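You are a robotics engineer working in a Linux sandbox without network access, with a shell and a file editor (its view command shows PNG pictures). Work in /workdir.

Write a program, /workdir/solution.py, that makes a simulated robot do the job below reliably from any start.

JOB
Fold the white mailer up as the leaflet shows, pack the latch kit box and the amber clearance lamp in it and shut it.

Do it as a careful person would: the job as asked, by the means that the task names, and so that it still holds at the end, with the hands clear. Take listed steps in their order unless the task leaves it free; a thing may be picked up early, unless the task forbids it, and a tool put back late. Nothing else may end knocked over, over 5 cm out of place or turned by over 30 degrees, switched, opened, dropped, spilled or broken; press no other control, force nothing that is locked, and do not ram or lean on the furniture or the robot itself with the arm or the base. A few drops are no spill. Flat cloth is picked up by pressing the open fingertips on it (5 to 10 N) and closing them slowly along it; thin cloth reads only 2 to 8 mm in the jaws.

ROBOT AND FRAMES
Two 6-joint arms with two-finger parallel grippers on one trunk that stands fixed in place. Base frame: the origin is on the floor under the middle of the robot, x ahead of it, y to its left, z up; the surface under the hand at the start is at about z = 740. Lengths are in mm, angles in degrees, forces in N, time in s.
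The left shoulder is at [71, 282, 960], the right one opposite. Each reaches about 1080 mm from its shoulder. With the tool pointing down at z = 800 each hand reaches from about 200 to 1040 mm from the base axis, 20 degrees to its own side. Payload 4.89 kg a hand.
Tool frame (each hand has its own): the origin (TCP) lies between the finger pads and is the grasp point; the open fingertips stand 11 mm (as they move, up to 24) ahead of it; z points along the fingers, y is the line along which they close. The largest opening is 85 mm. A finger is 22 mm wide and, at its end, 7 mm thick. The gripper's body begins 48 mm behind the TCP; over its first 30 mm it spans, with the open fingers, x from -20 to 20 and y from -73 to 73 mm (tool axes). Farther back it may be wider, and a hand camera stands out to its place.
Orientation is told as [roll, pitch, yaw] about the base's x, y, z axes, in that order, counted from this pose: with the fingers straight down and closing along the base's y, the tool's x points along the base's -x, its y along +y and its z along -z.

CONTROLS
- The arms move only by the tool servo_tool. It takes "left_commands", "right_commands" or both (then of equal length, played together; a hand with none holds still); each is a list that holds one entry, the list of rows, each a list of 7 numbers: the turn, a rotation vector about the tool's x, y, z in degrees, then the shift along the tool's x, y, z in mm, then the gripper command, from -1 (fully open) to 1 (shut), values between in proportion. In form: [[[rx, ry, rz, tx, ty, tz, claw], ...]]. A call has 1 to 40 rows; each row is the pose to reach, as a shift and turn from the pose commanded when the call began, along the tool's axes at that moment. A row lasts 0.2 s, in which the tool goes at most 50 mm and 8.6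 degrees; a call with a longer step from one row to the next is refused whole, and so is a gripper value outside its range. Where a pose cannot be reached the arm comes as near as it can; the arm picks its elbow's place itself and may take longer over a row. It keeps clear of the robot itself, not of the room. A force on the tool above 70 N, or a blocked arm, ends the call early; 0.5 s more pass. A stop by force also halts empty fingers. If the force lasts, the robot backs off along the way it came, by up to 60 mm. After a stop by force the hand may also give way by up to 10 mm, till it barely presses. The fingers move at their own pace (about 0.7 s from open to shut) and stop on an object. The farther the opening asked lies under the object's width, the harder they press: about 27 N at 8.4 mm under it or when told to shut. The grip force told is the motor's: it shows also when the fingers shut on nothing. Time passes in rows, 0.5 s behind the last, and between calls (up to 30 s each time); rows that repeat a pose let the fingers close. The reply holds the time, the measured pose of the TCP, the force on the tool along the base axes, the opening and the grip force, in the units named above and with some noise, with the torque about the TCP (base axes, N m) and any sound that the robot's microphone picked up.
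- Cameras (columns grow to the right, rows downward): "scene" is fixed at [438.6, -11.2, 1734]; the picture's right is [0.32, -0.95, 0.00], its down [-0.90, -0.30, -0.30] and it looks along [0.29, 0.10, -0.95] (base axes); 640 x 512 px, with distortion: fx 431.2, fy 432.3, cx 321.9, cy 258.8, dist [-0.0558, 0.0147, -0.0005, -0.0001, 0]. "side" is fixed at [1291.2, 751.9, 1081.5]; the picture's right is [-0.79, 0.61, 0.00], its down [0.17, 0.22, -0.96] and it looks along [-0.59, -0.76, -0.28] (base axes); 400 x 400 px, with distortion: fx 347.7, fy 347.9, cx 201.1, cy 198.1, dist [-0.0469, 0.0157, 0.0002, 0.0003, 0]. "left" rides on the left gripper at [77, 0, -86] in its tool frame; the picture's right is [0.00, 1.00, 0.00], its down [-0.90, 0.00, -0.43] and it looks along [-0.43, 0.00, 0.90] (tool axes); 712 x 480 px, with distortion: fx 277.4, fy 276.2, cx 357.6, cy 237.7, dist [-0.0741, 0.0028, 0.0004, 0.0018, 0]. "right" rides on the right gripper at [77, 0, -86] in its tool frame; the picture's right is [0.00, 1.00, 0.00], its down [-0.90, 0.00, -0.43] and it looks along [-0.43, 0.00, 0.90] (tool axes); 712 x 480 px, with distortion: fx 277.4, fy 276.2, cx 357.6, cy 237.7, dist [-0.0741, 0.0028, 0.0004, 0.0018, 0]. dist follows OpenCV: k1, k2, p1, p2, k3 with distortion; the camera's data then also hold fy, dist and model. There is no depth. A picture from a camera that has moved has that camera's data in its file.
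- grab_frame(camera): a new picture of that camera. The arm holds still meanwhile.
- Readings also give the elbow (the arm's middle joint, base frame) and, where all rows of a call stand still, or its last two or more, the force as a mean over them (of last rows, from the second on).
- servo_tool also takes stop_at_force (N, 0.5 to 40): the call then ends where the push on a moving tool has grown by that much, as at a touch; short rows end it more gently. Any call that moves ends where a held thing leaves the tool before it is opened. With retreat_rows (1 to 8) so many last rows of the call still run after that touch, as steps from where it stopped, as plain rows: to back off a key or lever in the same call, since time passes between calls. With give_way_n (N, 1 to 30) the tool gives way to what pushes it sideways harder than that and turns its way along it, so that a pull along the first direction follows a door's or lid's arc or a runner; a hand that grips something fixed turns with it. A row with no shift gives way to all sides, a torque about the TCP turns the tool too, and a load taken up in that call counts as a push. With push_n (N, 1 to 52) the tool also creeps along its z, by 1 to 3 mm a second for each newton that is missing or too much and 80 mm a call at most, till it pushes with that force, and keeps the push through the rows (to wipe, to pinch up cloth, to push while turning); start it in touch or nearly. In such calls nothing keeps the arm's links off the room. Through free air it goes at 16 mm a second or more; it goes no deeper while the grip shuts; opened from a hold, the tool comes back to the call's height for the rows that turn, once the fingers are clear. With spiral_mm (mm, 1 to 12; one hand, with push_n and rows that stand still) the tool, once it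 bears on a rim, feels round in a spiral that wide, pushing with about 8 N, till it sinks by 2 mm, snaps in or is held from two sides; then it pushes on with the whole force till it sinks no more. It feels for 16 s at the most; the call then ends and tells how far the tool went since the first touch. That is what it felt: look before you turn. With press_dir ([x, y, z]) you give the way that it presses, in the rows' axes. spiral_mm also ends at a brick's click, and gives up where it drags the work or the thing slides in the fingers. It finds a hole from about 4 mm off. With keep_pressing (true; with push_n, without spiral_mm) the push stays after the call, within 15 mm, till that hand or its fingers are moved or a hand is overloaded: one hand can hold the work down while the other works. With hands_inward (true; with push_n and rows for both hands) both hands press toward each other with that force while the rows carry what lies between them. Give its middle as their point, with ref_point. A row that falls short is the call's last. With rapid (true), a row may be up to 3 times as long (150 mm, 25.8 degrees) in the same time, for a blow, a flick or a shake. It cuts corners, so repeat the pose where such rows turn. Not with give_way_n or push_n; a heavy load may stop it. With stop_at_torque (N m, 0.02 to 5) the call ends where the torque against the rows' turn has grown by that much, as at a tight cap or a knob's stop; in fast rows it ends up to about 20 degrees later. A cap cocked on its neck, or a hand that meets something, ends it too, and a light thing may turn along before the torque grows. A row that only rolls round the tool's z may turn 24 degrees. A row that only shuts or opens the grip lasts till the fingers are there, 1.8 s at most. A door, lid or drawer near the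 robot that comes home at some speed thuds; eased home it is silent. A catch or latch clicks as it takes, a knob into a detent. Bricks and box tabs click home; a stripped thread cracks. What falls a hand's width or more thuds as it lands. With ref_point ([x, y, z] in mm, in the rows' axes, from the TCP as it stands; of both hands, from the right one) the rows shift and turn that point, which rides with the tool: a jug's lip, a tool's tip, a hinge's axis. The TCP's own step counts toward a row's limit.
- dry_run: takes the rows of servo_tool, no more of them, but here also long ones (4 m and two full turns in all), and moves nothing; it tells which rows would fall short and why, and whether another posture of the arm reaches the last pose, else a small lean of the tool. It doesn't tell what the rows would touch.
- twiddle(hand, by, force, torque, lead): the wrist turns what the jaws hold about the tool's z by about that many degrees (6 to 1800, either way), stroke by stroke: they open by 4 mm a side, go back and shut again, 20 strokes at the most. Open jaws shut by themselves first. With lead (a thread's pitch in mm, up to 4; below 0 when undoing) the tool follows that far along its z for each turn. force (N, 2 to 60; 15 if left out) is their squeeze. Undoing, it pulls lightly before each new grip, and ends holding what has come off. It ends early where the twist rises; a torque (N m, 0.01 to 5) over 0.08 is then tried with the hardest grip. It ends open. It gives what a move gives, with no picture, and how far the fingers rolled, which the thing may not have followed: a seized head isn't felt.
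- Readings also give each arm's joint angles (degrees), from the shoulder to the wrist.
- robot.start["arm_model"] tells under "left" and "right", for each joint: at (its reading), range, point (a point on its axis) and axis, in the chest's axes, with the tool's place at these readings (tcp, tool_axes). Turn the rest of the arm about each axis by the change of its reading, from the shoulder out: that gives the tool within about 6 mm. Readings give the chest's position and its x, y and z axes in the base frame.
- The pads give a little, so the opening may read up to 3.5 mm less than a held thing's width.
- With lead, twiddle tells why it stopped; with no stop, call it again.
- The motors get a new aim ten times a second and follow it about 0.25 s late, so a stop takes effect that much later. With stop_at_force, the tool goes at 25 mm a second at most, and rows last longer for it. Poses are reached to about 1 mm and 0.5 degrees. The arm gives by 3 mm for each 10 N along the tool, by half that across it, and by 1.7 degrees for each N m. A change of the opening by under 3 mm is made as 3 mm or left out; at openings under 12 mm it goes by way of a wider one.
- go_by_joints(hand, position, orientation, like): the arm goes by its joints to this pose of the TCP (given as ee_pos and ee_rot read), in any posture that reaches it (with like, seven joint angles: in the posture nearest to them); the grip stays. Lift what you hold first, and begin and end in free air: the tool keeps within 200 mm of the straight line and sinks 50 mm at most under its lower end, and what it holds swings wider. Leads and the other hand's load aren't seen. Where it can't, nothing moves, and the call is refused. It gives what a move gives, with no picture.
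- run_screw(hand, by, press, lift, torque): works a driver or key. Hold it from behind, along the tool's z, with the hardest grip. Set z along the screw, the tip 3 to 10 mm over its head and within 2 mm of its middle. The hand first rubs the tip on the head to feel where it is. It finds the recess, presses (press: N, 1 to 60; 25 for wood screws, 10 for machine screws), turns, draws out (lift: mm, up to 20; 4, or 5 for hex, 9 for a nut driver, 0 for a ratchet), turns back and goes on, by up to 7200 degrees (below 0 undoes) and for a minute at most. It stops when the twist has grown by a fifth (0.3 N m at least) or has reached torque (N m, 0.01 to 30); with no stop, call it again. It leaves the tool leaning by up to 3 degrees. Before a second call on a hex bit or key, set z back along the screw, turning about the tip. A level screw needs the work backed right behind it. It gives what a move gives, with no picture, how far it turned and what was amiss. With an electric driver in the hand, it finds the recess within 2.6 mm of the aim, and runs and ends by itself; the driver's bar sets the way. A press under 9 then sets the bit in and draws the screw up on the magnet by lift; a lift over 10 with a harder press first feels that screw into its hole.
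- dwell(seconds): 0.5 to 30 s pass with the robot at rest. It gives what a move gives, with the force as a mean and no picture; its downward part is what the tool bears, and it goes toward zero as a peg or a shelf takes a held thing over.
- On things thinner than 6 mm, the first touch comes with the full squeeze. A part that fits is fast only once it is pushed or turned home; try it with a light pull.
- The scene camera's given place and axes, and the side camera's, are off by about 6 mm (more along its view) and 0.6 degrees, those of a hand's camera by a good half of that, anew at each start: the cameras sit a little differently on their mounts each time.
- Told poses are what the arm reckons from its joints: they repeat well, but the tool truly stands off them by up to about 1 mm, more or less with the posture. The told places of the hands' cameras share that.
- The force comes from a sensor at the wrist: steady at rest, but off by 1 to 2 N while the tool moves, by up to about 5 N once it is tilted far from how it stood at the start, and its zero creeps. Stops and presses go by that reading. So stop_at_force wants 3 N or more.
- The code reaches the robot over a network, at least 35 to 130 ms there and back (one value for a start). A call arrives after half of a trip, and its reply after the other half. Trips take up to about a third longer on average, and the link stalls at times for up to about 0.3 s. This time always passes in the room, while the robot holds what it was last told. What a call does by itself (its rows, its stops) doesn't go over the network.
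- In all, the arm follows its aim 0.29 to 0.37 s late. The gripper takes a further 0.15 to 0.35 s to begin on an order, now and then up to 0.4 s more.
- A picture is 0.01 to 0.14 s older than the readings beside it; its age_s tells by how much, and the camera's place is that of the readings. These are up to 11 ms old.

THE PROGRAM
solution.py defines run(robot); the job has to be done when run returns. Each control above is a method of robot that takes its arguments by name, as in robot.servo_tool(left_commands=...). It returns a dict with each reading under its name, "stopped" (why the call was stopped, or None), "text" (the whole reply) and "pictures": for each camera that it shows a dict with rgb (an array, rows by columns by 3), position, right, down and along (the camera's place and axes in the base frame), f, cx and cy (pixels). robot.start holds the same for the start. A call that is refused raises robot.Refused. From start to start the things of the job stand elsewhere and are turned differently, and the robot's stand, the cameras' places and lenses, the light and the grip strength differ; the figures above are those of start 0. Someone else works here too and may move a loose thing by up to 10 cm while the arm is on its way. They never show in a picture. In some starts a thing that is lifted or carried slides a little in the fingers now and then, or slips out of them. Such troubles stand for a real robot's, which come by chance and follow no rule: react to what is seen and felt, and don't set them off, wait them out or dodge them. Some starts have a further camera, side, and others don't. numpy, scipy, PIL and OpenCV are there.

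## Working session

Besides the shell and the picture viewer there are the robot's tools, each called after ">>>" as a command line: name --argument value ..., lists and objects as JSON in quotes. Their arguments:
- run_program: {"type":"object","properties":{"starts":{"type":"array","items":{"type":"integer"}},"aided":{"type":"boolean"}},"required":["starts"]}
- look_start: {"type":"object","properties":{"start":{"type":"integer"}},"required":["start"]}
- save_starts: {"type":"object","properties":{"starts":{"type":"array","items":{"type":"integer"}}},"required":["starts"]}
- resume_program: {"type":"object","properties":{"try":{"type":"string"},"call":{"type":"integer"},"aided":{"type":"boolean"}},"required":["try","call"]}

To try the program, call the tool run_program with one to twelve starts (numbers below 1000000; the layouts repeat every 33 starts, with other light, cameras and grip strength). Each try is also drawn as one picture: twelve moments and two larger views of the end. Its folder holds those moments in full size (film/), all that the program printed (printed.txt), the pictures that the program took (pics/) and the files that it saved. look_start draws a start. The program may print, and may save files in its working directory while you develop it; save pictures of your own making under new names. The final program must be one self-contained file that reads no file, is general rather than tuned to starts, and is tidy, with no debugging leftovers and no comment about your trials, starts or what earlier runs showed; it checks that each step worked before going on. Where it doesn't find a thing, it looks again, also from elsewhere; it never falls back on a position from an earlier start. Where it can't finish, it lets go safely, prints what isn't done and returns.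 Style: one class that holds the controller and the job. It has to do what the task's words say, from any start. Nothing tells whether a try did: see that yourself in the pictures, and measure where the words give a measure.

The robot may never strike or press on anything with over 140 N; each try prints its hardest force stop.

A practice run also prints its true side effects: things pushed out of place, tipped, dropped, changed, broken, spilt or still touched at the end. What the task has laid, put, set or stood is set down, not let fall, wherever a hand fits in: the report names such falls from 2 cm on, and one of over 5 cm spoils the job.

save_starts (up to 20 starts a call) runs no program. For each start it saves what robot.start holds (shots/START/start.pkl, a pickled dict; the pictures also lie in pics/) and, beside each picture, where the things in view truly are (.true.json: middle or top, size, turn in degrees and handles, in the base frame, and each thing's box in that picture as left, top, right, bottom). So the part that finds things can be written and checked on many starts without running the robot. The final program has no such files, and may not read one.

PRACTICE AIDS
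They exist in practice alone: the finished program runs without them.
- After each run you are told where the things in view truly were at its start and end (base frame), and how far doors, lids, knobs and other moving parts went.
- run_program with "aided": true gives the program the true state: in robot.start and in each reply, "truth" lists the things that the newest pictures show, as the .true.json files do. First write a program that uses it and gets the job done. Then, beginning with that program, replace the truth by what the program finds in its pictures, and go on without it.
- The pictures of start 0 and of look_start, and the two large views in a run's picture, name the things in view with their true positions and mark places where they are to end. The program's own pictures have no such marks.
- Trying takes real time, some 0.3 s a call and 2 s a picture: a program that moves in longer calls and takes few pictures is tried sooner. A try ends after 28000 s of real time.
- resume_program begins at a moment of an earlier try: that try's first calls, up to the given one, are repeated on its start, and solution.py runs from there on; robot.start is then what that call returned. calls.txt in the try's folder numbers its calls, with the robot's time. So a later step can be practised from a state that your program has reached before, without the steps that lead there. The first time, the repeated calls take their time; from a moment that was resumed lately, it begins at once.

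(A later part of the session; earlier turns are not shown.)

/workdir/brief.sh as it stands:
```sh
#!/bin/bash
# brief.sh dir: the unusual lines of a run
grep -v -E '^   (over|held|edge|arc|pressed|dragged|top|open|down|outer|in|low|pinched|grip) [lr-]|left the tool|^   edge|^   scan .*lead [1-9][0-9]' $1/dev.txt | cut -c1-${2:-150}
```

>>> run_program --starts '[9,12,13,18,19,21,24,25]' --aided true

```text
start 9: the program ran to its end; ended at 1061 s after 596 calls; force stops 0; side effects: none; picture: runs/066_start9/film.png
truly, at the start (base frame, mm): white mailer middle [738.0, 49.0, 741.0], turned -154.0 degrees; latch kit box middle [977.0, 331.0, 749.0], turned -115.0 degrees; white mailer inside top [740.0, 46.0, 743.0], turned -154.0 degrees; amber clearance lamp middle [537.0, -142.0, 749.0], turned -135.0 degrees; brown bullet plug middle [656.0, -372.0, 746.0], turned 45.0 degrees; brown bullet plug middle [634.0, -395.0, 746.0], turned 45.0 degrees; white mailer front wall middle [700.0, 126.0, 741.0], turned to 0.0 degrees (shut 90.0, open 0.0); white mailer left front ear middle [802.0, 175.0, 741.0], turned to -0.0 degrees (shut 90.0, open 0.0); green bullet plug middle [617.0, -411.0, 746.0], turned 45.0 degrees; white mailer right lid wing middle [719.0, -149.0, 741.0], turned to 0.0 degrees (shut 90.0, open 0.0); green bullet plug middle [595.0, -434.0, 746.0], turned 45.0 degrees; white mailer right front ear middle [599.0, 74.0, 741.0], turned to -0.0 degrees (shut 90.0, open 0.0); white mailer right back ear middle [673.0, -76.0, 741.0], turned to 0.0 degrees (shut 90.0, open 0.0); brown test lead middle [734.0, -473.0, 742.0]; white mailer left outer wall middle [850.0, 105.0, 741.0], turned to -0.0 degrees (shut 90.0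, open 0.0); white mailer tuck flap middle [848.0, -174.0, 741.0], turned to -0.0 degrees (shut 90.0, open 0.0)
truly, at the end (base frame, mm): white mailer middle [671.0, -2.0, 741.0], turned -105.0 degrees; latch kit box middle [686.0, 34.0, 752.0], turned 163.0 degrees; white mailer inside top [675.0, -3.0, 743.0], turned -105.0 degrees; amber clearance lamp middle [669.0, -26.0, 752.0], turned 165.0 degrees; green bullet plug middle [595.0, -434.0, 746.0], turned 45.0 degrees; green bullet plug middle [617.0, -411.0, 746.0], turned 45.0 degrees; brown bullet plug middle [634.0, -395.0, 746.0], turned 45.0 degrees; brown bullet plug middle [656.0, -372.0, 746.0], turned 45.0 degrees; green test lead middle [696.0, -512.0, 742.0]; white mailer right wall top middle [648.0, -89.0, 804.0], turned to 92.6 degrees (shut 90.0, open 0.0); white mailer right front ear middle [618.0, -81.0, 772.0], turned to 89.5 degrees (shut 90.0, open 0.0); brown test lead middle [734.0, -473.0, 742.0]
truly, parts that move: white mailer front wall turns from 90 (shut) to 0 (open) degrees: 0 at the start, 0 to 150.5 on the way, 89.4 at the end; white mailer left front ear turns from 90 (shut) to 0 (open) degrees: -0 at the start, -36 to 147 on the way, 89.5 at the end; white mailer right lid wing turns from 90 (shut) to 0 (open) degrees: 0 at the start, -0.1 to 159.5 on the way, 94.2 at the end; white mailer right front ear turns from 90 (shut) to 0 (open) degrees: -0 at the start, -36 to 143.4 on the way, 89.5 at the end; white mailer right back ear turns from 90 (shut) to 0 (open) degrees: 0 at the start, -52 to 147.9 on the way, 89.5 at the end; white mailer left outer wall turns from 90 (shut) to 0 (open) degrees: -0 at the start, -0 to 90.4 on the way, 89.6 at the end; white mailer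 tuck flap turns from 90 (shut) to 0 (open) degrees: -0 at the start, -0 to 119.1 on the way, 88.1 at the end; white mailer right inner wall turns from 90 (shut) to 0 (open) degrees: 0 at the start, 0 to 110.1 on the way, 86.8 at the end
The mailer is folded, packed and shut.

start 12: the program ran to its end; ended at 1147 s after 600 calls; force stops 0; side effects: none; picture: runs/066_start12/film.png
truly, at the start (base frame, mm): white mailer middle [772.0, 226.0, 741.0], turned -150.0 degrees; latch kit box middle [985.0, 411.0, 749.0], turned -145.0 degrees; white mailer inside top [774.0, 223.0, 743.0], turned -150.0 degrees; amber clearance lamp middle [537.0, -71.0, 749.0], turned -135.0 degrees; white mailer right lid wing middle [768.0, 26.0, 741.0], turned to 0.0 degrees (shut 90.0, open 0.0); white mailer front wall middle [729.0, 299.0, 741.0], turned to 0.0 degrees (shut 90.0, open 0.0); brown bullet plug middle [656.0, -301.0, 746.0], turned 45.0 degrees; white mailer right back ear middle [717.0, 96.0, 741.0], turned to 0.0 degrees (shut 90.0, open 0.0); white mailer right inner wall middle [605.0, 128.0, 741.0], turned to 0.0 degrees (shut 90.0, open 0.0); white mailer left front ear middle [828.0, 356.0, 741.0], turned to -0.0 degrees (shut 90.0, open 0.0); brown bullet plug middle [634.0, -324.0, 746.0], turned 45.0 degrees; white mailer right wall top middle [634.0, 145.0, 741.0], turned to 0.0 degrees (shut 90.0, open 0.0); green bullet plug middle [617.0, -340.0, 746.0], turned 45.0 degrees; white mailer right front ear middle [632.0, 241.0, 741.0], turned to -0.0 degrees (shut 90.0, open 0.0); white mailer right outer wall middle [665.0, 163.0, 741.0], turned to -0.0 degrees (shut 90.0, open 0.0); green bullet plug middle [595.0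, -363.0, 746.0], turned 45.0 degrees
truly, at the end (base frame, mm): white mailer middle [638.0, 38.0, 741.0], turned -105.0 degrees; latch kit box middle [652.0, 76.0, 752.0], turned 164.0 degrees; white mailer inside top [642.0, 37.0, 743.0], turned -105.0 degrees; amber clearance lamp middle [635.0, 14.0, 752.0], turned 165.0 degrees; green bullet plug middle [595.0, -363.0, 746.0], turned 45.0 degrees; green bullet plug middle [617.0, -340.0, 746.0], turned 45.0 degrees; brown bullet plug middle [634.0, -324.0, 746.0], turned 45.0 degrees; brown bullet plug middle [656.0, -301.0, 746.0], turned 45.0 degrees; green test lead middle [696.0, -441.0, 742.0]; brown test lead middle [734.0, -402.0, 742.0]
truly, parts that move: white mailer right lid wing turns from 90 (shut) to 0 (open) degrees: 0 at the start, 0 to 159.7 on the way, 94 at the end; white mailer front wall turns from 90 (shut) to 0 (open) degrees: 0 at the start, 0 to 149.2 on the way, 89.4 at the end; white mailer right back ear turns from 90 (shut) to 0 (open) degrees: 0 at the start, -49.9 to 147.9 on the way, 89.5 at the end; white mailer right inner wall turns from 90 (shut) to 0 (open) degrees: 0 at the start, 0 to 108.6 on the way, 86 at the end; white mailer left front ear turns from 90 (shut) to 0 (open) degrees: -0 at the start, -30.4 to 145.9 on the way, 89.5 at the end; white mailer right wall top turns from 90 (shut) to 0 (open) degrees: 0 at the start, -0.1 to 98.9 on the way, 93.3 at the end; white mailer right front ear turns from 90 (shut) to 0 (open) degrees: -0 at the start, -30.4 to 145.2 on the way, 89.5 at the end; white mailer right outer wall turns from 90 (shut) to 0 (open) degrees: -0 at the start, -0 to 90.4 on the way, 89.6 at the end
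The mailer is folded, packed and shut.

start 13: the program ran to its end; ended at 1054 s after 594 calls; force stops 0; side effects: none; picture: runs/066_start13/film.png
truly, at the start (base frame, mm): white mailer middle [732.0, 116.0, 741.0], turned -142.0 degrees; latch kit box middle [948.0, 314.0, 749.0], turned -164.0 degrees; white mailer inside top [734.0, 113.0, 743.0], turned -142.0 degrees; amber clearance lamp middle [497.0, -133.0, 749.0], turned -115.0 degrees; white mailer right back ear middle [694.0, -20.0, 741.0], turned to 0.0 degrees (shut 90.0, open 0.0); white mailer right lid wing middle [753.0, -82.0, 741.0], turned to 0.0 degrees (shut 90.0, open 0.0); white mailer right inner wall middle [578.0, -3.0, 741.0], turned to 0.0 degrees (shut 90.0, open 0.0); white mailer right wall top middle [606.0, 18.0, 741.0], turned to 0.0 degrees (shut 90.0, open 0.0); white mailer right outer wall middle [633.0, 39.0, 741.0], turned to -0.0 degrees (shut 90.0, open 0.0); white mailer lid middle [836.0, -18.0, 741.0], turned to -0.0 degrees (shut 90.0, open 0.0); white mailer back wall middle [784.0, 48.0, 741.0], turned to -0.0 degrees (shut 90.0, open 0.0); white mailer right front ear middle [590.0, 113.0, 741.0], turned to -0.0 degrees (shut 90.0, open 0.0); white mailer tuck flap middle [885.0, -81.0, 741.0], turned to -0.0 degrees (shut 90.0, open 0.0); brown bullet plug middle [656.0, -372.0, 746.0], turned 45.0 degrees; brown bullet plug middle [634.0, -395.0, 746.0], turned 45.0 degrees; green bullet plug middle [617.0, -411.0, 746.0], turned 45.0 degrees
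truly, at the end (base frame, mm): white mailer middle [666.0, 9.0, 741.0], turned -107.0 degrees; latch kit box middle [681.0, 47.0, 752.0], turned 167.0 degrees; white mailer inside top [670.0, 7.0, 743.0], turned -107.0 degrees; amber clearance lamp middle [664.0, -17.0, 752.0], turned 163.0 degrees; green bullet plug middle [595.0, -434.0, 746.0], turned 45.0 degrees; green bullet plug middle [617.0, -411.0, 746.0], turned 45.0 degrees; brown bullet plug middle [634.0, -395.0, 746.0], turned 45.0 degrees; brown bullet plug middle [656.0, -372.0, 746.0], turned 45.0 degrees; green test lead middle [696.0, -512.0, 742.0]; white mailer right wall top middle [640.0, -78.0, 804.0], turned to 92.6 degrees (shut 90.0, open 0.0); brown test lead middle [734.0, -473.0, 742.0]
truly, parts that move: white mailer right back ear turns from 90 (shut) to 0 (open) degrees: 0 at the start, -52.7 to 147.1 on the way, 89.5 at the end; white mailer right lid wing turns from 90 (shut) to 0 (open) degrees: 0 at the start, -0.1 to 158.7 on the way, 93.3 at the end; white mailer right inner wall turns from 90 (shut) to 0 (open) degrees: 0 at the start, 0 to 110.8 on the way, 86.7 at the end; white mailer right wall top turns from 90 (shut) to 0 (open) degrees: 0 at the start, 0 to 98.1 on the way, 92.6 at the end; white mailer right outer wall turns from 90 (shut) to 0 (open) degrees: -0 at the start, -0 to 90.4 on the way, 89.6 at the end; white mailer lid turns from 90 (shut) to 0 (open) degrees: -0 at the start, -25.6 to 91.5 on the way, 91.4 at the end; white mailer back wall turns from 90 (shut) to 0 (open) degrees: -0 at the start, -0 to 154.8 on the way, 91 at the end; white mailer right front ear turns from 90 (shut) to 0 (open) degrees: -0 at the start, -34.2 to 145 on the way,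 89.5 at the end
The mailer is folded, packed and shut.

start 18: the program ran to its end; ended at 1075 s after 595 calls; force stops 0; side effects: none; picture: runs/066_start18/film.png
truly, at the start (base frame, mm): white mailer middle [733.0, 120.0, 741.0], turned -138.0 degrees; latch kit box middle [980.0, 383.0, 749.0], turned -102.0 degrees; white mailer inside top [736.0, 117.0, 743.0], turned -138.0 degrees; amber clearance lamp middle [537.0, -71.0, 749.0], turned -135.0 degrees; brown bullet plug middle [656.0, -301.0, 746.0], turned 45.0 degrees; white mailer right inner wall middle [590.0, -11.0, 741.0], turned to 0.0 degrees (shut 90.0, open 0.0); brown bullet plug middle [634.0, -324.0, 746.0], turned 45.0 degrees; white mailer right back ear middle [706.0, -19.0, 741.0], turned to 0.0 degrees (shut 90.0, open 0.0); white mailer right lid wing middle [770.0, -76.0, 741.0], turned to 0.0 degrees (shut 90.0, open 0.0); white mailer right wall top middle [616.0, 12.0, 741.0], turned to 0.0 degrees (shut 90.0, open 0.0); green bullet plug middle [617.0, -340.0, 746.0], turned 45.0 degrees; white mailer right outer wall middle [641.0, 36.0, 741.0], turned to -0.0 degrees (shut 90.0, open 0.0); green bullet plug middle [595.0, -363.0, 746.0], turned 45.0 degrees; white mailer front wall middle [676.0, 183.0, 741.0], turned to 0.0 degrees (shut 90.0, open 0.0); white mailer left front ear middle [761.0, 259.0, 741.0], turned to -0.0 degrees (shut 90.0, open 0.0); white mailer right front ear middle [593.0, 105.0, 741.0], turned to -0.0 degrees (shut 90.0, open 0.0)
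truly, at the end (base frame, mm): white mailer middle [642.0, 14.0, 741.0], turned -105.0 degrees; latch kit box middle [656.0, 54.0, 752.0], turned 169.0 degrees; white mailer inside top [646.0, 13.0, 743.0], turned -105.0 degrees; amber clearance lamp middle [640.0, -11.0, 752.0], turned 165.0 degrees; green bullet plug middle [595.0, -363.0, 746.0], turned 45.0 degrees; green bullet plug middle [617.0, -340.0, 746.0], turned 45.0 degrees; brown bullet plug middle [634.0, -324.0, 746.0], turned 45.0 degrees; brown bullet plug middle [656.0, -301.0, 746.0], turned 45.0 degrees; green test lead middle [696.0, -441.0, 742.0]; white mailer right wall top middle [618.0, -73.0, 804.0], turned to 93.2 degrees (shut 90.0, open 0.0); brown test lead middle [734.0, -402.0, 742.0]; white mailer right front ear middle [589.0, -65.0, 772.0], turned to 89.5 degrees (shut 90.0, open 0.0); white mailer right outer wall middle [618.0, -76.0, 773.0], turned to 89.6 degrees (shut 90.0, open 0.0)
truly, parts that move: white mailer right inner wall turns from 90 (shut) to 0 (open) degrees: 0 at the start, 0 to 109.9 on the way, 86.2 at the end; white mailer right back ear turns from 90 (shut) to 0 (open) degrees: 0 at the start, -46.5 to 147.1 on the way, 89.5 at the end; white mailer right lid wing turns from 90 (shut) to 0 (open) degrees: 0 at the start, 0 to 157.7 on the way, 93 at the end; white mailer right wall top turns from 90 (shut) to 0 (open) degrees: 0 at the start, 0 to 98.3 on the way, 93.2 at the end; white mailer right outer wall turns from 90 (shut) to 0 (open) degrees: -0 at the start, -0 to 90.6 on the way, 89.6 at the end; white mailer front wall turns from 90 (shut) to 0 (open) degrees: 0 at the start, 0 to 149.3 on the way, 89.4 at the end; white mailer left front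 ear turns from 90 (shut) to 0 (open) degrees: -0 at the start, -30.7 to 147 on the way, 89.5 at the end; white mailer right front ear turns from 90 (shut) to 0 (open) degrees: -0 at the start, -30.7 to 146.6 on the way, 89.5 at the end
The mailer is folded, packed and shut.

start 19: the program ran to its end; ended at 1137 s after 621 calls; force stops 0; side effects: none; picture: runs/066_start19/film.png
truly, at the start (base frame, mm): white mailer middle [763.0, 84.0, 741.0], turned -136.0 degrees; latch kit box middle [1010.0, 289.0, 749.0], turned -127.0 degrees; white mailer inside top [766.0, 81.0, 743.0], turned -136.0 degrees; amber clearance lamp middle [548.0, -160.0, 749.0], turned -149.0 degrees; white mailer front wall middle [704.0, 145.0, 741.0], turned to 0.0 degrees (shut 90.0, open 0.0); white mailer left front ear middle [787.0, 223.0, 741.0], turned to -0.0 degrees (shut 90.0, open 0.0); white mailer right front ear middle [623.0, 65.0, 741.0], turned to -0.0 degrees (shut 90.0, open 0.0); white mailer right inner wall middle [623.0, -51.0, 741.0], turned to 0.0 degrees (shut 90.0, open 0.0); white mailer right wall top middle [648.0, -27.0, 741.0], turned to 0.0 degrees (shut 90.0, open 0.0); white mailer left outer wall middle [853.0, 170.0, 741.0], turned to -0.0 degrees (shut 90.0, open 0.0); white mailer left wall top middle [878.0, 194.0, 741.0], turned to 0.0 degrees (shut 90.0, open 0.0); white mailer right outer wall middle [673.0, -3.0, 741.0], turned to -0.0 degrees (shut 90.0, open 0.0); white mailer left inner wall middle [903.0, 218.0, 741.0], turned to 0.0 degrees (shut 90.0, open 0.0); white mailer right back ear middle [740.0, -56.0, 741.0], turned to 0.0 degrees (shut 90.0, open 0.0); brown bullet plug middle [656.0, -372.0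, 746.0], turned 45.0 degrees; brown bullet plug middle [634.0, -395.0, 746.0], turned 45.0 degrees
truly, at the end (base frame, mm): white mailer middle [655.0, -4.0, 741.0], turned -106.0 degrees; latch kit box middle [669.0, 32.0, 752.0], turned 165.0 degrees; white mailer inside top [659.0, -6.0, 743.0], turned -106.0 degrees; amber clearance lamp middle [653.0, -30.0, 752.0], turned 164.0 degrees; green bullet plug middle [595.0, -434.0, 746.0], turned 45.0 degrees; green bullet plug middle [617.0, -411.0, 746.0], turned 45.0 degrees; brown bullet plug middle [634.0, -395.0, 746.0], turned 45.0 degrees; brown bullet plug middle [656.0, -372.0, 746.0], turned 45.0 degrees; green test lead middle [696.0, -512.0, 742.0]; white mailer right wall top middle [630.0, -91.0, 804.0], turned to 92.6 degrees (shut 90.0, open 0.0); white mailer right front ear middle [601.0, -83.0, 772.0], turned to 89.5 degrees (shut 90.0, open 0.0); white mailer right outer wall middle [629.0, -94.0, 773.0], turned to 89.6 degrees (shut 90.0, open 0.0); brown test lead middle [734.0, -473.0, 742.0]; white mailer right inner wall middle [631.0, -88.0, 773.0], turned to 86.7 degrees (shut 90.0, open 0.0)
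truly, parts that move: white mailer front wall turns from 90 (shut) to 0 (open) degrees: 0 at the start, 0 to 148.7 on the way, 89.4 at the end; white mailer left front ear turns from 90 (shut) to 0 (open) degrees: -0 at the start, -28.4 to 148.7 on the way, 89.5 at the end; white mailer right front ear turns from 90 (shut) to 0 (open) degrees: -0 at the start, -28.4 to 143.8 on the way, 89.5 at the end; white mailer right inner wall turns from 90 (shut) to 0 (open) degrees: 0 at the start, 0 to 110.6 on the way, 86.7 at the end; white mailer right wall top turns from 90 (shut) to 0 (open) degrees: 0 at the start, 0 to 98.2 on the way, 92.6 at the end; white mailer left outer wall turns from 90 (shut) to 0 (open) degrees: -0 at the start, -0 to 90.4 on the way, 89.6 at the end; white mailer left wall top turns from 90 (shut) to 0 (open) degrees: 0 at the start, -0.8 to 98.6 on the way, 91.9 at the end; white mailer right outer wall turns from 90 (shut) to 0 (open) degrees: -0 at the start, -0.1 to 90.5 on the way, 89.6 at the end
The mailer is folded, packed and shut.

start 21: the program ran to its end; ended at 1064 s after 601 calls; force stops 0; side effects: none; picture: runs/066_start21/film.png
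truly, at the start (base frame, mm): white mailer middle [761.0, 198.0, 741.0], turned -116.0 degrees; latch kit box middle [989.0, 316.0, 749.0], turned -115.0 degrees; white mailer inside top [764.0, 196.0, 743.0], turned -116.0 degrees; amber clearance lamp middle [538.0, -92.0, 749.0], turned -157.0 degrees; white mailer right inner wall middle [675.0, 24.0, 741.0], turned to 0.0 degrees (shut 90.0, open 0.0); white mailer right wall top middle [690.0, 54.0, 741.0], turned to 0.0 degrees (shut 90.0, open 0.0); white mailer right outer wall middle [705.0, 85.0, 741.0], turned to -0.0 degrees (shut 90.0, open 0.0); white mailer right front ear middle [635.0, 133.0, 741.0], turned to -0.0 degrees (shut 90.0, open 0.0); brown bullet plug middle [656.0, -372.0, 746.0], turned 45.0 degrees; brown bullet plug middle [634.0, -395.0, 746.0], turned 45.0 degrees; white mailer right back ear middle [786.0, 58.0, 741.0], turned to 0.0 degrees (shut 90.0, open 0.0); green bullet plug middle [617.0, -411.0, 746.0], turned 45.0 degrees; green bullet plug middle [595.0, -434.0, 746.0], turned 45.0 degrees; white mailer left front ear middle [736.0, 337.0, 741.0], turned to -0.0 degrees (shut 90.0, open 0.0); white mailer front wall middle [684.0, 235.0, 741.0], turned to 0.0 degrees (shut 90.0, open 0.0); white mailer right lid wing middle [866.0, 28.0, 741.0], turned to 0.0 degrees (shut 90.0, open 0.0)
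truly, at the end (base frame, mm): white mailer middle [658.0, -3.0, 741.0], turned -104.0 degrees; latch kit box middle [672.0, 33.0, 752.0], turned 166.0 degrees; white mailer inside top [662.0, -4.0, 743.0], turned -104.0 degrees; amber clearance lamp middle [656.0, -28.0, 752.0], turned 166.0 degrees; green bullet plug middle [595.0, -434.0, 746.0], turned 45.0 degrees; green bullet plug middle [617.0, -411.0, 746.0], turned 45.0 degrees; brown bullet plug middle [634.0, -395.0, 746.0], turned 45.0 degrees; brown bullet plug middle [656.0, -372.0, 746.0], turned 45.0 degrees; green test lead middle [696.0, -512.0, 742.0]; white mailer right wall top middle [636.0, -91.0, 804.0], turned to 93.0 degrees (shut 90.0, open 0.0); white mailer right front ear middle [607.0, -83.0, 772.0], turned to 89.5 degrees (shut 90.0, open 0.0); brown test lead middle [734.0, -473.0, 742.0]; white mailer right outer wall middle [636.0, -94.0, 773.0], turned to 89.6 degrees (shut 90.0, open 0.0)
truly, parts that move: white mailer right inner wall turns from 90 (shut) to 0 (open) degrees: 0 at the start, 0 to 108.2 on the way, 86.3 at the end; white mailer right wall top turns from 90 (shut) to 0 (open) degrees: 0 at the start, 0 to 98.8 on the way, 93 at the end; white mailer right outer wall turns from 90 (shut) to 0 (open) degrees: -0 at the start, -0 to 90.6 on the way, 89.6 at the end; white mailer right front ear turns from 90 (shut) to 0 (open) degrees: -0 at the start, -31.7 to 144.9 on the way, 89.5 at the end; white mailer right back ear turns from 90 (shut) to 0 (open) degrees: 0 at the start, -48.8 to 147.8 on the way, 89.5 at the end; white mailer left front ear turns from 90 (shut) to 0 (open) degrees: -0 at the start, -31.7 to 146.4 on the way, 89.5 at the end; white mailer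 front wall turns from 90 (shut) to 0 (open) degrees: 0 at the start, 0 to 149.5 on the way, 89.4 at the end; white mailer right lid wing turns from 90 (shut) to 0 (open) degrees: 0 at the start, 0 to 159.1 on the way, 94.4 at the end
The mailer is folded, packed and shut.

start 24: the program ran to its end; ended at 1106 s after 597 calls; force stops 0; side effects: none; picture: runs/066_start24/film.png
truly, at the start (base frame, mm): white mailer middle [776.0, 228.0, 741.0], turned -137.0 degrees; latch kit box middle [1020.0, 395.0, 749.0], turned -154.0 degrees; white mailer inside top [779.0, 225.0, 743.0], turned -137.0 degrees; amber clearance lamp middle [533.0, -29.0, 749.0], turned -141.0 degrees; white mailer right inner wall middle [634.0, 96.0, 741.0], turned to 0.0 degrees (shut 90.0, open 0.0); white mailer front wall middle [718.0, 290.0, 741.0], turned to 0.0 degrees (shut 90.0, open 0.0); white mailer right wall top middle [659.0, 119.0, 741.0], turned to 0.0 degrees (shut 90.0, open 0.0); white mailer left front ear middle [802.0, 367.0, 741.0], turned to -0.0 degrees (shut 90.0, open 0.0); brown bullet plug middle [692.0, -266.0, 746.0], turned 45.0 degrees; white mailer right back ear middle [750.0, 89.0, 741.0], turned to 0.0 degrees (shut 90.0, open 0.0); white mailer right outer wall middle [684.0, 143.0, 741.0], turned to -0.0 degrees (shut 90.0, open 0.0); brown bullet plug middle [669.0, -289.0, 746.0], turned 45.0 degrees; white mailer right lid wing middle [814.0, 32.0, 741.0], turned to 0.0 degrees (shut 90.0, open 0.0); green bullet plug middle [653.0, -305.0, 746.0], turned 45.0 degrees; white mailer right front ear middle [635.0, 212.0, 741.0], turned to -0.0 degrees (shut 90.0, open 0.0); green bullet plug middle [630.0, -327.0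, 746.0], turned 45.0 degrees
truly, at the end (base frame, mm): white mailer middle [650.0, 16.0, 741.0], turned -105.0 degrees; latch kit box middle [663.0, 55.0, 752.0], turned 163.0 degrees; white mailer inside top [654.0, 15.0, 743.0], turned -105.0 degrees; amber clearance lamp middle [648.0, -7.0, 752.0], turned 166.0 degrees; green bullet plug middle [630.0, -327.0, 746.0], turned 45.0 degrees; green bullet plug middle [653.0, -305.0, 746.0], turned 45.0 degrees; brown bullet plug middle [669.0, -289.0, 746.0], turned 45.0 degrees; brown bullet plug middle [692.0, -266.0, 746.0], turned 45.0 degrees; green test lead middle [731.0, -406.0, 742.0]; white mailer right wall top middle [627.0, -71.0, 804.0], turned to 92.6 degrees (shut 90.0, open 0.0); white mailer right front ear middle [598.0, -63.0, 772.0], turned to 89.5 degrees (shut 90.0, open 0.0)
truly, parts that move: white mailer right inner wall turns from 90 (shut) to 0 (open) degrees: 0 at the start, 0 to 107.8 on the way, 86.8 at the end; white mailer front wall turns from 90 (shut) to 0 (open) degrees: 0 at the start, 0 to 149.5 on the way, 89.4 at the end; white mailer right wall top turns from 90 (shut) to 0 (open) degrees: 0 at the start, -0.1 to 98.6 on the way, 92.6 at the end; white mailer left front ear turns from 90 (shut) to 0 (open) degrees: -0 at the start, -31.6 to 147.6 on the way, 89.5 at the end; white mailer right back ear turns from 90 (shut) to 0 (open) degrees: 0 at the start, -42.5 to 148.1 on the way, 89.5 at the end; white mailer right outer wall turns from 90 (shut) to 0 (open) degrees: -0 at the start, -0 to 90.4 on the way, 89.6 at the end; white mailer right lid wing turns from 90 (shut) to 0 (open) degrees: 0 at the start, 0 to 160.3 on the way, 94.9 at the end; white mailer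 right front ear turns from 90 (shut) to 0 (open) degrees: -0 at the start, -31.6 to 145.3 on the way, 89.5 at the end
The mailer is folded, packed and shut.

start 25: the program ran to its end; ended at 1098 s after 608 calls; force stops 0; side effects: none; picture: runs/066_start25/film.png
truly, at the start (base frame, mm): white mailer middle [760.0, 211.0, 741.0], turned -138.0 degrees; latch kit box middle [999.0, 272.0, 749.0], turned -107.0 degrees; white mailer inside top [763.0, 208.0, 743.0], turned -138.0 degrees; amber clearance lamp middle [516.0, -120.0, 749.0], turned -147.0 degrees; white mailer right front ear middle [619.0, 199.0, 741.0], turned to -0.0 degrees (shut 90.0, open 0.0); white mailer front wall middle [703.0, 275.0, 741.0], turned to -0.0 degrees (shut 90.0, open 0.0); white mailer right inner wall middle [615.0, 83.0, 741.0], turned to 0.0 degrees (shut 90.0, open 0.0); white mailer right outer wall middle [666.0, 128.0, 741.0], turned to -0.0 degrees (shut 90.0, open 0.0); white mailer right wall top middle [640.0, 105.0, 741.0], turned to 0.0 degrees (shut 90.0, open 0.0); white mailer left front ear middle [789.0, 350.0, 741.0], turned to -0.0 degrees (shut 90.0, open 0.0); white mailer right back ear middle [731.0, 73.0, 741.0], turned to 0.0 degrees (shut 90.0, open 0.0); white mailer right lid wing middle [794.0, 15.0, 741.0], turned to 0.0 degrees (shut 90.0, open 0.0); white mailer left outer wall middle [854.0, 294.0, 741.0], turned to -0.0 degrees (shut 90.0, open 0.0); white mailer back wall middle [817.0, 147.0, 741.0], turned to -0.0 degrees (shut 90.0, open 0.0); white mailer left wall top middle [880.0, 317.0, 741.0], turned to 0.0 degrees (shut 90.0, open 0.0); brown bullet plug middle [656.0, -372.0, 746.0], turned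 45.0 degrees
truly, at the end (base frame, mm): white mailer middle [674.0, 6.0, 741.0], turned -104.0 degrees; latch kit box middle [687.0, 45.0, 752.0], turned 173.0 degrees; white mailer inside top [678.0, 5.0, 743.0], turned -104.0 degrees; amber clearance lamp middle [673.0, -19.0, 752.0], turned 167.0 degrees; green bullet plug middle [595.0, -434.0, 746.0], turned 45.0 degrees; green bullet plug middle [617.0, -411.0, 746.0], turned 45.0 degrees; brown bullet plug middle [634.0, -395.0, 746.0], turned 45.0 degrees; brown bullet plug middle [656.0, -372.0, 746.0], turned 45.0 degrees; green test lead middle [696.0, -512.0, 742.0]; brown test lead middle [734.0, -473.0, 742.0]; white mailer right wall top middle [652.0, -81.0, 804.0], turned to 92.5 degrees (shut 90.0, open 0.0)
truly, parts that move: white mailer right front ear turns from 90 (shut) to 0 (open) degrees: -0 at the start, -33.7 to 144.7 on the way, 89.5 at the end; white mailer front wall turns from 90 (shut) to 0 (open) degrees: -0 at the start, -0 to 150 on the way, 89.4 at the end; white mailer right inner wall turns from 90 (shut) to 0 (open) degrees: 0 at the start, 0 to 110.1 on the way, 86.8 at the end; white mailer right outer wall turns from 90 (shut) to 0 (open) degrees: -0 at the start, -0 to 90.4 on the way, 89.6 at the end; white mailer right wall top turns from 90 (shut) to 0 (open) degrees: 0 at the start, 0 to 98.2 on the way, 92.5 at the end; white mailer left front ear turns from 90 (shut) to 0 (open) degrees: -0 at the start, -33.7 to 148.2 on the way, 89.5 at the end; white mailer right back ear turns from 90 (shut) to 0 (open) degrees: 0 at the start, -43.6 to 147.3 on the way, 89.5 at the end; white mailer right lid wing turns from 90 (shut) to 0 (open) degrees: 0 at the start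, 0 to 159.8 on the way, 94 at the end
The mailer is folded, packed and shut.
```

```bash
cd /workdir; python3 rolls.py 66; for d in runs/066_*; do echo "#### $d"; ./brief.sh $d | grep -v '^==' | grep -v -E '^   (under|before|caught|up|shut|home|narrow|lean|drag|goal|seen|\*\* heard: (a )?click)' | head -30; done
```

```text
066_12 l F89 B91 fe86 be0 g30 g9 x90.0 F-2 CLICKCLICK z65.1 |
066_12 r F88 B90 fe86 be87 g30 g10 x91.3 F+4 CLICKCLICK z64.1 |
066_13 l F89 B91 fe87 be0 g30 g9 x91.0 F+2 CLICKCLICK z63.7 |
066_13 r F89 B90 fe86 be87 g30 g9 x91.3 F+2 CLICKCLICK z65.6 |
066_18 l F89 B90 fe87 be86 g30 g9 x90.6 F+0 CLICKCLICK z63.8 |
066_18 r F88 B89 fe87 be87 g29 g10 x91.6 F+3 CLICKCLICK z64.3 |
066_19 l F88 B91 fe88 be0 g29 g9 x91.7 F+3 CLICKCLICK z61.0 |
066_19 r F88 B90 fe85 be87 g30 g9 x91.1 F+3 CLICKCLICK z66.4 |
066_21 l F89 B90 fe87 be0 g31 g9 x90.6 F-1 CLICKCLICK z63.2 |
066_21 r F88 B90 fe86 be88 g30 g9 x91.5 F+7 CLICKCLICK z64.4 |
066_24 l F89 B90 fe88 be0 g30 g9 x90.4 F-2 CLICKCLICK z63.7 |
066_24 r F89 B89 fe86 be88 g30 g9 x91.3 F+4 CLICKCLICK z65.2 |
066_25 l F89 B90 fe88 be0 g30 g9 x91.1 F+2 CLICKCLICK z64.2 |
066_25 r F89 B89 fe86 be87 g32 g9 x90.5 F+1 CLICKCLICK z65.3 |
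066_9 l F89 B91 fe87 be0 g30 g9 x91.2 F+4 CLICKCLICK z64.6 |
066_9 r F89 B90 fe85 be88 g30 g10 x90.7 F+2 CLICKCLICK z65.6 |
#### runs/066_start12
   fit [773.8 218.9] -150.2 moved [ 0.7  0.9 -0.2] n 375/0 sd 0.34 ERR [2.2 7.2] -0.6
   fit [773.8 218.9] -150.2 moved [ 1.6 -1.2 -0. ] n 373/0 sd 0.34 ERR [2.2 7.2] -0.6
   fit [642.3 104.3] -128.2 moved [1.  0.6 1. ] n 379/0 sd 0.31 ERR [4.1 3.8] -0.7
   fit [628.3  32. ] -105.9 moved [1.9 2.1 1.3] n 378/0 sd 0.32 
   fit [628.2  32. ] -105.9 moved [0.2 2.3 0. ] n 378/0 sd 0.32 
   fit [629.1  37.5] -105.2 moved [-5.3  5.5  0.7] n 2251/4 sd 0.13 ERR [-0.5  0.3] 0.1
   mounts [2.67, -0.62, -2.14, -0.51, 0.21, -0.15] [-1.07, -0.12, 3.74, -0.19, 0.17, -0.35] [-1.11, -2.29, -8.15, 0.03, -0.35, -0.6] 739.9267682400758
   fit [633.2  36.9] -104.6 moved [-1.   3.6  0.7] n 438/3 sd 0.24 ERR [-0.7  0.3] -0.0
   fit [635.   37.1] -103.7 moved [-0.6  3.   0.7] n 536/2 sd 0.21 ERR [-0.6  0.2] 0.2
   scan right front ear: 82.5 lead 9 true 86.1 
   scan left front ear: 82.5 lead 8 true 86.5 
   on top l [-17.7   4.5  24.4] F[-0.8 -0.5  7.6] g0.0 r [ 94.9 -13.3  63.3] F[ 5.1 -1.6 22.4] g53.3 
   fit [636.9  33.8] -106.2 moved [ 2.2 -1.6 -1.7] n 532/1 sd 0.22 ERR [-0.5  0.1] 0.3
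The mailer is folded, packed and shut.
#### runs/066_start13
   fit [734.1 114.7] -142.1 moved [-1.8 -2.  -1.1] n 381/0 sd 0.24 
   fit [734.1 114.7] -142.1 moved [-0.7 -1.6 -0. ] n 381/0 sd 0.25 
   fit [662.2  31.3] -118.2 moved [-0.7  0.3 -0.1] n 381/0 sd 0.26 
   fit [657.    4.1] -106.2 moved [-1.7  2.  -0. ] n 380/0 sd 0.27 ERR [1.6 2.4] 0.2
   fit [657.    4.1] -106.2 moved [-0.3 -1.8 -0. ] n 380/0 sd 0.27 ERR [1.6 2.4] 0.2
   fit [654.9   5.8] -106.4 moved [-1.4  3.7 -0.2] n 2232/4 sd 0.12 ERR [0.5 0.1] -0.1
   mounts [3.01, 1.93, 1.03, -0.07, -0.18, 0.21] [0.77, 0.5, 1.99, -0.17, -0.08, -0.09] [-1.69, 2.85, 1.56, 0.12, 0.21, 0.16] 739.8508072685046
   fit [659.9   5. ] -106.2 moved [-0.1  3.8  0.5] n 371/7 sd 0.27 ERR [0.4 0.1] 0.0
   fit [662.2   5.4] -105.3 moved [-0.3  3.1  0.8] n 457/2 sd 0.23 ERR [-0.1 -0.1] 0.0
   scan left front ear: 82.5 lead 6 true 87.5 
   fit [666.2   3.4] -105.8 moved [-2.   1.1 -0. ] n 476/2 sd 0.22 ERR [1.  0.5] -0.2
   on top l [-17.2   4.3  24.4] F[-0.   0.1  7.7] g0.0 r [ 95.8 -13.9  61.7] F[ 3.7 -2.1 21.8] g51.6 
The mailer is folded, packed and shut.
#### runs/066_start18
   fit [732.4 122.7] -137.3 moved [ 2.1 -0.1  0.7] n 379/0 sd 0.31 
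   fit [732.5 122.8] -137.3 moved [ 0.1  1.8 -0. ] n 381/0 sd 0.31 
   fit [644.8  33.9] -111.1 moved [ 0.6 -0.7 -0.8] n 379/0 sd 0.32 
   fit [633.3  17.7] -106.1 moved [-2.3 -1.7 -1. ] n 378/0 sd 0.32 ERR [-2.1 -1.5] 0.3
   fit [633.4  17.9] -106.1 moved [ 0.8 -0.5 -0. ] n 379/0 sd 0.32 ERR [-2.3 -1.5] 0.2
   fit [637.3  14.4] -105.8 moved [-0.8  4.3  0.8] n 466/6 sd 0.24 ERR [ 0.3 -0.6] -0.3
   fit [639.2  14.6] -105.0 moved [-0.4  3.   0.7] n 562/3 sd 0.19 ERR [ 0.2 -0.7] -0.1
   scan left front ear: 82.5 lead 7 true 87.4 
   scan front wall: 80.0 lead -0 true 88.7 LFear=87/84
   fit [640.3  13.4] -105.3 moved [ 2.4 -0.4 -0.1] n 676/0 sd 0.21 ERR [ 0.2 -0.5] -0.2
   on top l [-17.7   4.1  24.6] F[-1.9 -0.8  7.1] g0.0 r [ 95.8 -13.6  62.8] F[ 4.5 -1.8 22.9] g52.0 
The mailer is folded, packed and shut.
#### runs/066_start19
   fit [758.1  68.2] -135.9 moved [-0.2 -0.1 -0.9] n 380/0 sd 0.27 
   fit [758.1  68.1] -135.9 moved [-1.3 -1.4 -0. ] n 380/0 sd 0.27 
   fit [650.6  10.5] -123.8 moved [0.3 1.2 0.2] n 381/0 sd 0.26 
   fit [632.6 -10. ] -113.2 moved [-4.3 -0.2 -1.5] n 381/0 sd 0.25 ERR [16.6  1.3] 0.1
   fit [636.9 -21. ] -106.0 moved [3.8 1.1 1.2] n 381/0 sd 0.25 ERR [16.7 -0.4] -0.0
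   fit [636.9 -21. ] -106.0 moved [ 1.   1.5 -0. ] n 381/0 sd 0.25 ERR [16.7 -0.4] -0.0
   fit [641.2  -5.8] -106.3 moved [-6.7  1.4 -0.3] n 2228/4 sd 0.14 ERR [ 1.  -0.5] -0.3
   mounts [2.91, 0.54, 1.35, -0.26, 0.29, -0.04] [3.15, -3.28, -6.55, -0.15, 0.09, 0.2] [-4.64, 2.28, -5.24, -0.43, -0.32, 0.34] 738.5415859578163
   fit [646.   -5.6] -106.4 moved [-0.9  3.6  0.3] n 387/3 sd 0.27 ERR [ 0.5 -0.1] -0.1
   fit [649.9  -6. ] -104.9 moved [-0.4  5.5  1.3] n 467/2 sd 0.23 ERR [ 0.6 -0.5] -0.2
   scan left front ear: 85.0 lead 8 true 88.1 
   fit [651.1  -6.5] -105.2 moved [ 0.1  0.8 -0.2] n 541/0 sd 0.22 ERR [ 1.5 -0.6] -0.2
   fit [651.2  -6.5] -105.2 moved [0.  0.2 0. ] n 665/0 sd 0.22 ERR [ 1.5 -0.4] -0.2
   fit [650.9  -6.4] -105.1 moved [-0.  -0.4  0.1] n 410/0 sd 0.28 ERR [ 1.6 -0.7] -0.2
   fit [650.9  -6.4] -105.1 moved [ 0.1 -0.   0. ] n 577/0 sd 0.23 ERR [ 1.7 -0.8] -0.2
   fit [651.3  -6.6] -105.2 moved [ 0.1  0.4 -0.1] n 480/0 sd 0.32 ERR [ 1.8 -0.3] -0.3
   fit [651.3  -6.6] -105.2 moved [-0.1 -0.   0. ] n 572/0 sd 0.28 ERR [ 1.7 -0.3] -0.3
   fit [651.1  -9.6] -105.3 moved [ 3.   0.7 -0.1] n 374/0 sd 0.42 ERR [ 1.5 -0.5] -0.2
   fit [651.1  -9.6] -105.3 moved [ 0. -0.  0.] n 470/0 sd 0.38 ERR [ 1.6 -0.5] -0.2
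   fit [651.2  -9.7] -105.3 moved [ 0.6 -0.1  0.1] n 441/1 sd 0.30 ERR [ 2.  -0.4] -0.3
   fit [651.8  -7.2] -105.3 moved [-2.6 -0.1  0.1] n 408/0 sd 0.42 ERR [1.4 0.1] -0.3
   fit [651.5  -7.7] -105.2 moved [ 0.6 -0.1  0.1] n 449/1 sd 0.31 ERR [ 2. -0.] -0.3
   fit [651.7  -7.4] -105.2 moved [-0.4  0.1 -0.1] n 430/1 sd 0.29 ERR [ 1.7 -0.2] -0.2
   on top l [-16.8   3.8  25.4] F[-1.3 -0.9  8. ] g0.0 r [ 94.4 -13.4  63. ] F[ 2.5 -1.6 19.2] g52.3 
   fit [653.6  -8. ] -105.3 moved [-2.   0.1 -0.1] n 525/1 sd 0.21 ERR [ 0.  -0.4] -0.3
   fit [653.3  -9.7] -104.9 moved [1.8 0.2 0.4] n 455/1 sd 0.25 ERR [ 1.9 -0.2] 0.0
   fit [652.7  -9.3] -105.0 moved [-0.3 -0.7 -0.1] n 501/6 sd 0.25 ERR [ 1.6 -0.9] -0.0
   fit [651.3 -11.2] -106.7 moved [1.6 0.4 0.2] n 464/1 sd 0.24 ERR [1.6 0.1] -0.0
   fit [651.1  -8.4] -105.7 moved [-1.4 -1.1  1. ] n 427/2 sd 0.24 ERR [ 1.6 -0.4] -0.4
   scan left wing: 95.0 lead 8 true 96.6 
#### runs/066_start21
   fit [764.1 206.4] -116.8 moved [-1.3 -2.8  0.2] n 381/0 sd 0.28 ERR [-9.3 -1.1] -0.8
   fit [764.1 206.4] -116.8 moved [-0.3 -1.3 -0. ] n 381/0 sd 0.28 ERR [-9.3 -1.1] -0.8
   fit [673.7  41.6] -103.9 moved [-0.3  0.4  0.9] n 380/0 sd 0.31 
   fit [649.8   5.7] -105.2 moved [ 0.4  2.  -1.3] n 381/0 sd 0.32 ERR [-9.8 -0.6] -0.5
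   fit [649.9   5.8] -105.2 moved [ 2.3  0.7 -0. ] n 381/0 sd 0.33 ERR [-9.9 -0.6] -0.5
   fit [648.3  -3.8] -104.7 moved [0.  5.7 0.5] n 2214/0 sd 0.13 ERR [-0.2  0.1] 0.1
   mounts [0.14, 2.12, -1.12, -0.22, 0.09, -0.22] [3.14, 2.47, -1.58, -0.06, 0.0, 0.09] [0.27, -1.19, -6.08, 0.35, 0.21, -0.46] 740.4928417259913
   fit [653.  -5.] -103.7 moved [-1.   4.7  1. ] n 416/0 sd 0.26 ERR [-0.6  0.1] 0.0
   fit [655.1  -4.9] -102.9 moved [-0.4  3.   0.7] n 543/0 sd 0.21 ERR [-0.2 -0.1] 0.1
   scan right front ear: 82.5 lead 8 true 85.8 
   scan left front ear: 85.0 lead 8 true 86.9 RFear=86/83
   fit [658.5  -2.3] -103.6 moved [-2.5  0.9 -0.4] n 401/0 sd 0.34 ERR [-0.7  0.1] 0.0
   on top l [-18.6   6.4  24. ] F[ 2.6 -1.8  5. ] g0.0 r [ 94.7 -14.   63.3] F[ 3.  -2.8 22.1] g52.5 
The mailer is folded, packed and shut.
#### runs/066_start24
   fit [778.5 222. ] -137.0 moved [1.  1.8 1. ] n 379/0 sd 0.25 ERR [2.  6.1] 0.2
   fit [778.5 222. ] -137.0 moved [-1.4  0.6 -0. ] n 379/0 sd 0.25 ERR [2.  6.1] 0.2
   fit [655.7  62. ] -121.7 moved [-3.1 -1.5  0.2] n 380/0 sd 0.27 
   fit [644.6   8.4] -105.4 moved [4.1 0.4 1.4] n 378/0 sd 0.28 ERR [5.9 4.3] 0.1
   fit [644.6   8.4] -105.4 moved [ 1.5 -0.6 -0. ] n 378/0 sd 0.28 ERR [5.9 4.3] 0.1
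   fit [642.2  15.3] -105.5 moved [-4.5  7.2 -0.1] n 2224/2 sd 0.13 ERR [0.1 0.1] 0.0
   mounts [3.29, 4.48, -1.12, -0.22, 0.07, -0.12] [2.61, 1.03, 3.4, -0.27, -0.02, 0.18] [3.85, 4.08, -2.16, -0.09, -0.0, 0.12] 740.1125837835759
   fit [645.   14.9] -104.5 moved [-1.2  3.8  0.6] n 420/7 sd 0.27 ERR [-0.5 -0.1] 0.0
   fit [647.3  14.6] -103.6 moved [-0.4  3.1  0.7] n 491/4 sd 0.21 ERR [-0.3  0. ] 0.0
   scan left front ear: 82.5 lead 8 true 87.6 
   scan right outer wall: 89.5 lead 7 true None 
   on top l [-18.7   5.7  24.4] F[-0.8 -1.   8.1] g0.0 r [ 94.9 -13.7  62.7] F[ 3.5 -1.9 22.3] g52.5 
   fit [648.8  13.2] -105.6 moved [ 1.5 -2.1 -1.8] n 414/5 sd 0.22 ERR [-0.4  0. ] 0.1
   scan left wing: 92.5 lead 8 true 95.8 
The mailer is folded, packed and shut.
#### runs/066_start25
   fit [754.1 215.9] -139.1 moved [-2.7 -2.9 -1.1] n 354/0 sd 0.35 ERR [ 1.5 -7.4] -0.8
   fit [754.5 216.4] -139.2 moved [-0.4 -2.1 -0.1] n 343/0 sd 0.32 ERR [ 0.9 -7.5] -0.8
   fit [654.9  63.6] -124.3 moved [-1.   0.6 -0.1] n 376/0 sd 0.34 
   fit [653.2   8.7] -106.5 moved [-3.  -0.2 -0.2] n 377/0 sd 0.35 ERR [ -0.  -10.4] -0.6
   fit [653.1   9. ] -106.6 moved [ 0.5  1.9 -0. ] n 374/0 sd 0.35 ERR [ -0.2 -10.5] -0.6
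   fit [668.    4.4] -105.8 moved [-0.5  3.3  0.6] n 346/0 sd 0.28 ERR [0. 1.] -0.2
   fit [670.1   5.3] -105.0 moved [-0.5  3.2  0.8] n 453/0 sd 0.23 ERR [-0.5  0.5] -0.3
   scan left front ear: 85.0 lead 8 true 88.0 
   fit [673.1   5.3] -105.6 moved [-1.   0.9  0.1] n 672/1 sd 0.21 ERR [-0.5  1.5] -0.3
   fit [674.1   5.1] -105.6 moved [-0.6  0.8  0.1] n 434/4 sd 0.31 ERR [-0.6  1.8] -0.4
   fit [674.    5.1] -105.7 moved [ 0.  -0.  -0.1] n 542/3 sd 0.24 ERR [-0.5  1.7] -0.5
   on top l [-17.4   4.5  25.2] F[-1.5 -0.2  8.4] g0.0 r [ 94.6 -13.5  62.5] F[ 4.1 -4.  22.2] g51.8 
The mailer is folded, packed and shut.
#### runs/066_start9
   fit [729.9  54.6] -154.1 moved [ 0.7  1.2 -1.1] n 382/0 sd 0.23 
   fit [729.9  54.6] -154.1 moved [-0.1 -0.7  0. ] n 382/0 sd 0.23 
   fit [660.2  28.5] -116.4 moved [-1.4  1.5 -1.4] n 382/0 sd 0.24 
   fit [654.3   6.4] -106.3 moved [3.6 1.6 1.1] n 383/0 sd 0.24 ERR [-2.8 -9.8] -0.3
   fit [654.3   6.4] -106.3 moved [-1.6 -0.7 -0. ] n 383/0 sd 0.24 ERR [-2.8 -9.8] -0.3
   fit [666.8   0.1] -104.6 moved [-0.8  3.9  0.6] n 466/0 sd 0.23 ERR [-0.2  0.2] 0.1
   fit [668.8   0.4] -103.8 moved [-0.4  3.1  0.7] n 558/0 sd 0.19 ERR [-0.3  0.2] 0.2
   scan left front ear: 82.5 lead 7 true 87.2 
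   fit [670.7  -3.7] -104.3 moved [ 3.4  0.7 -0.1] n 431/3 sd 0.38 ERR [-0.1  0.6] 0.2
   on top l [-17.3   7.1  24.1] F[-1.8  0.4  6.6] g0.0 r [ 95.  -12.6  63.4] F[ 6.  -1.9 22.3] g52.0 
   scan left wing: 92.5 lead 9 true 96.6 
The mailer is folded, packed and shut.
```

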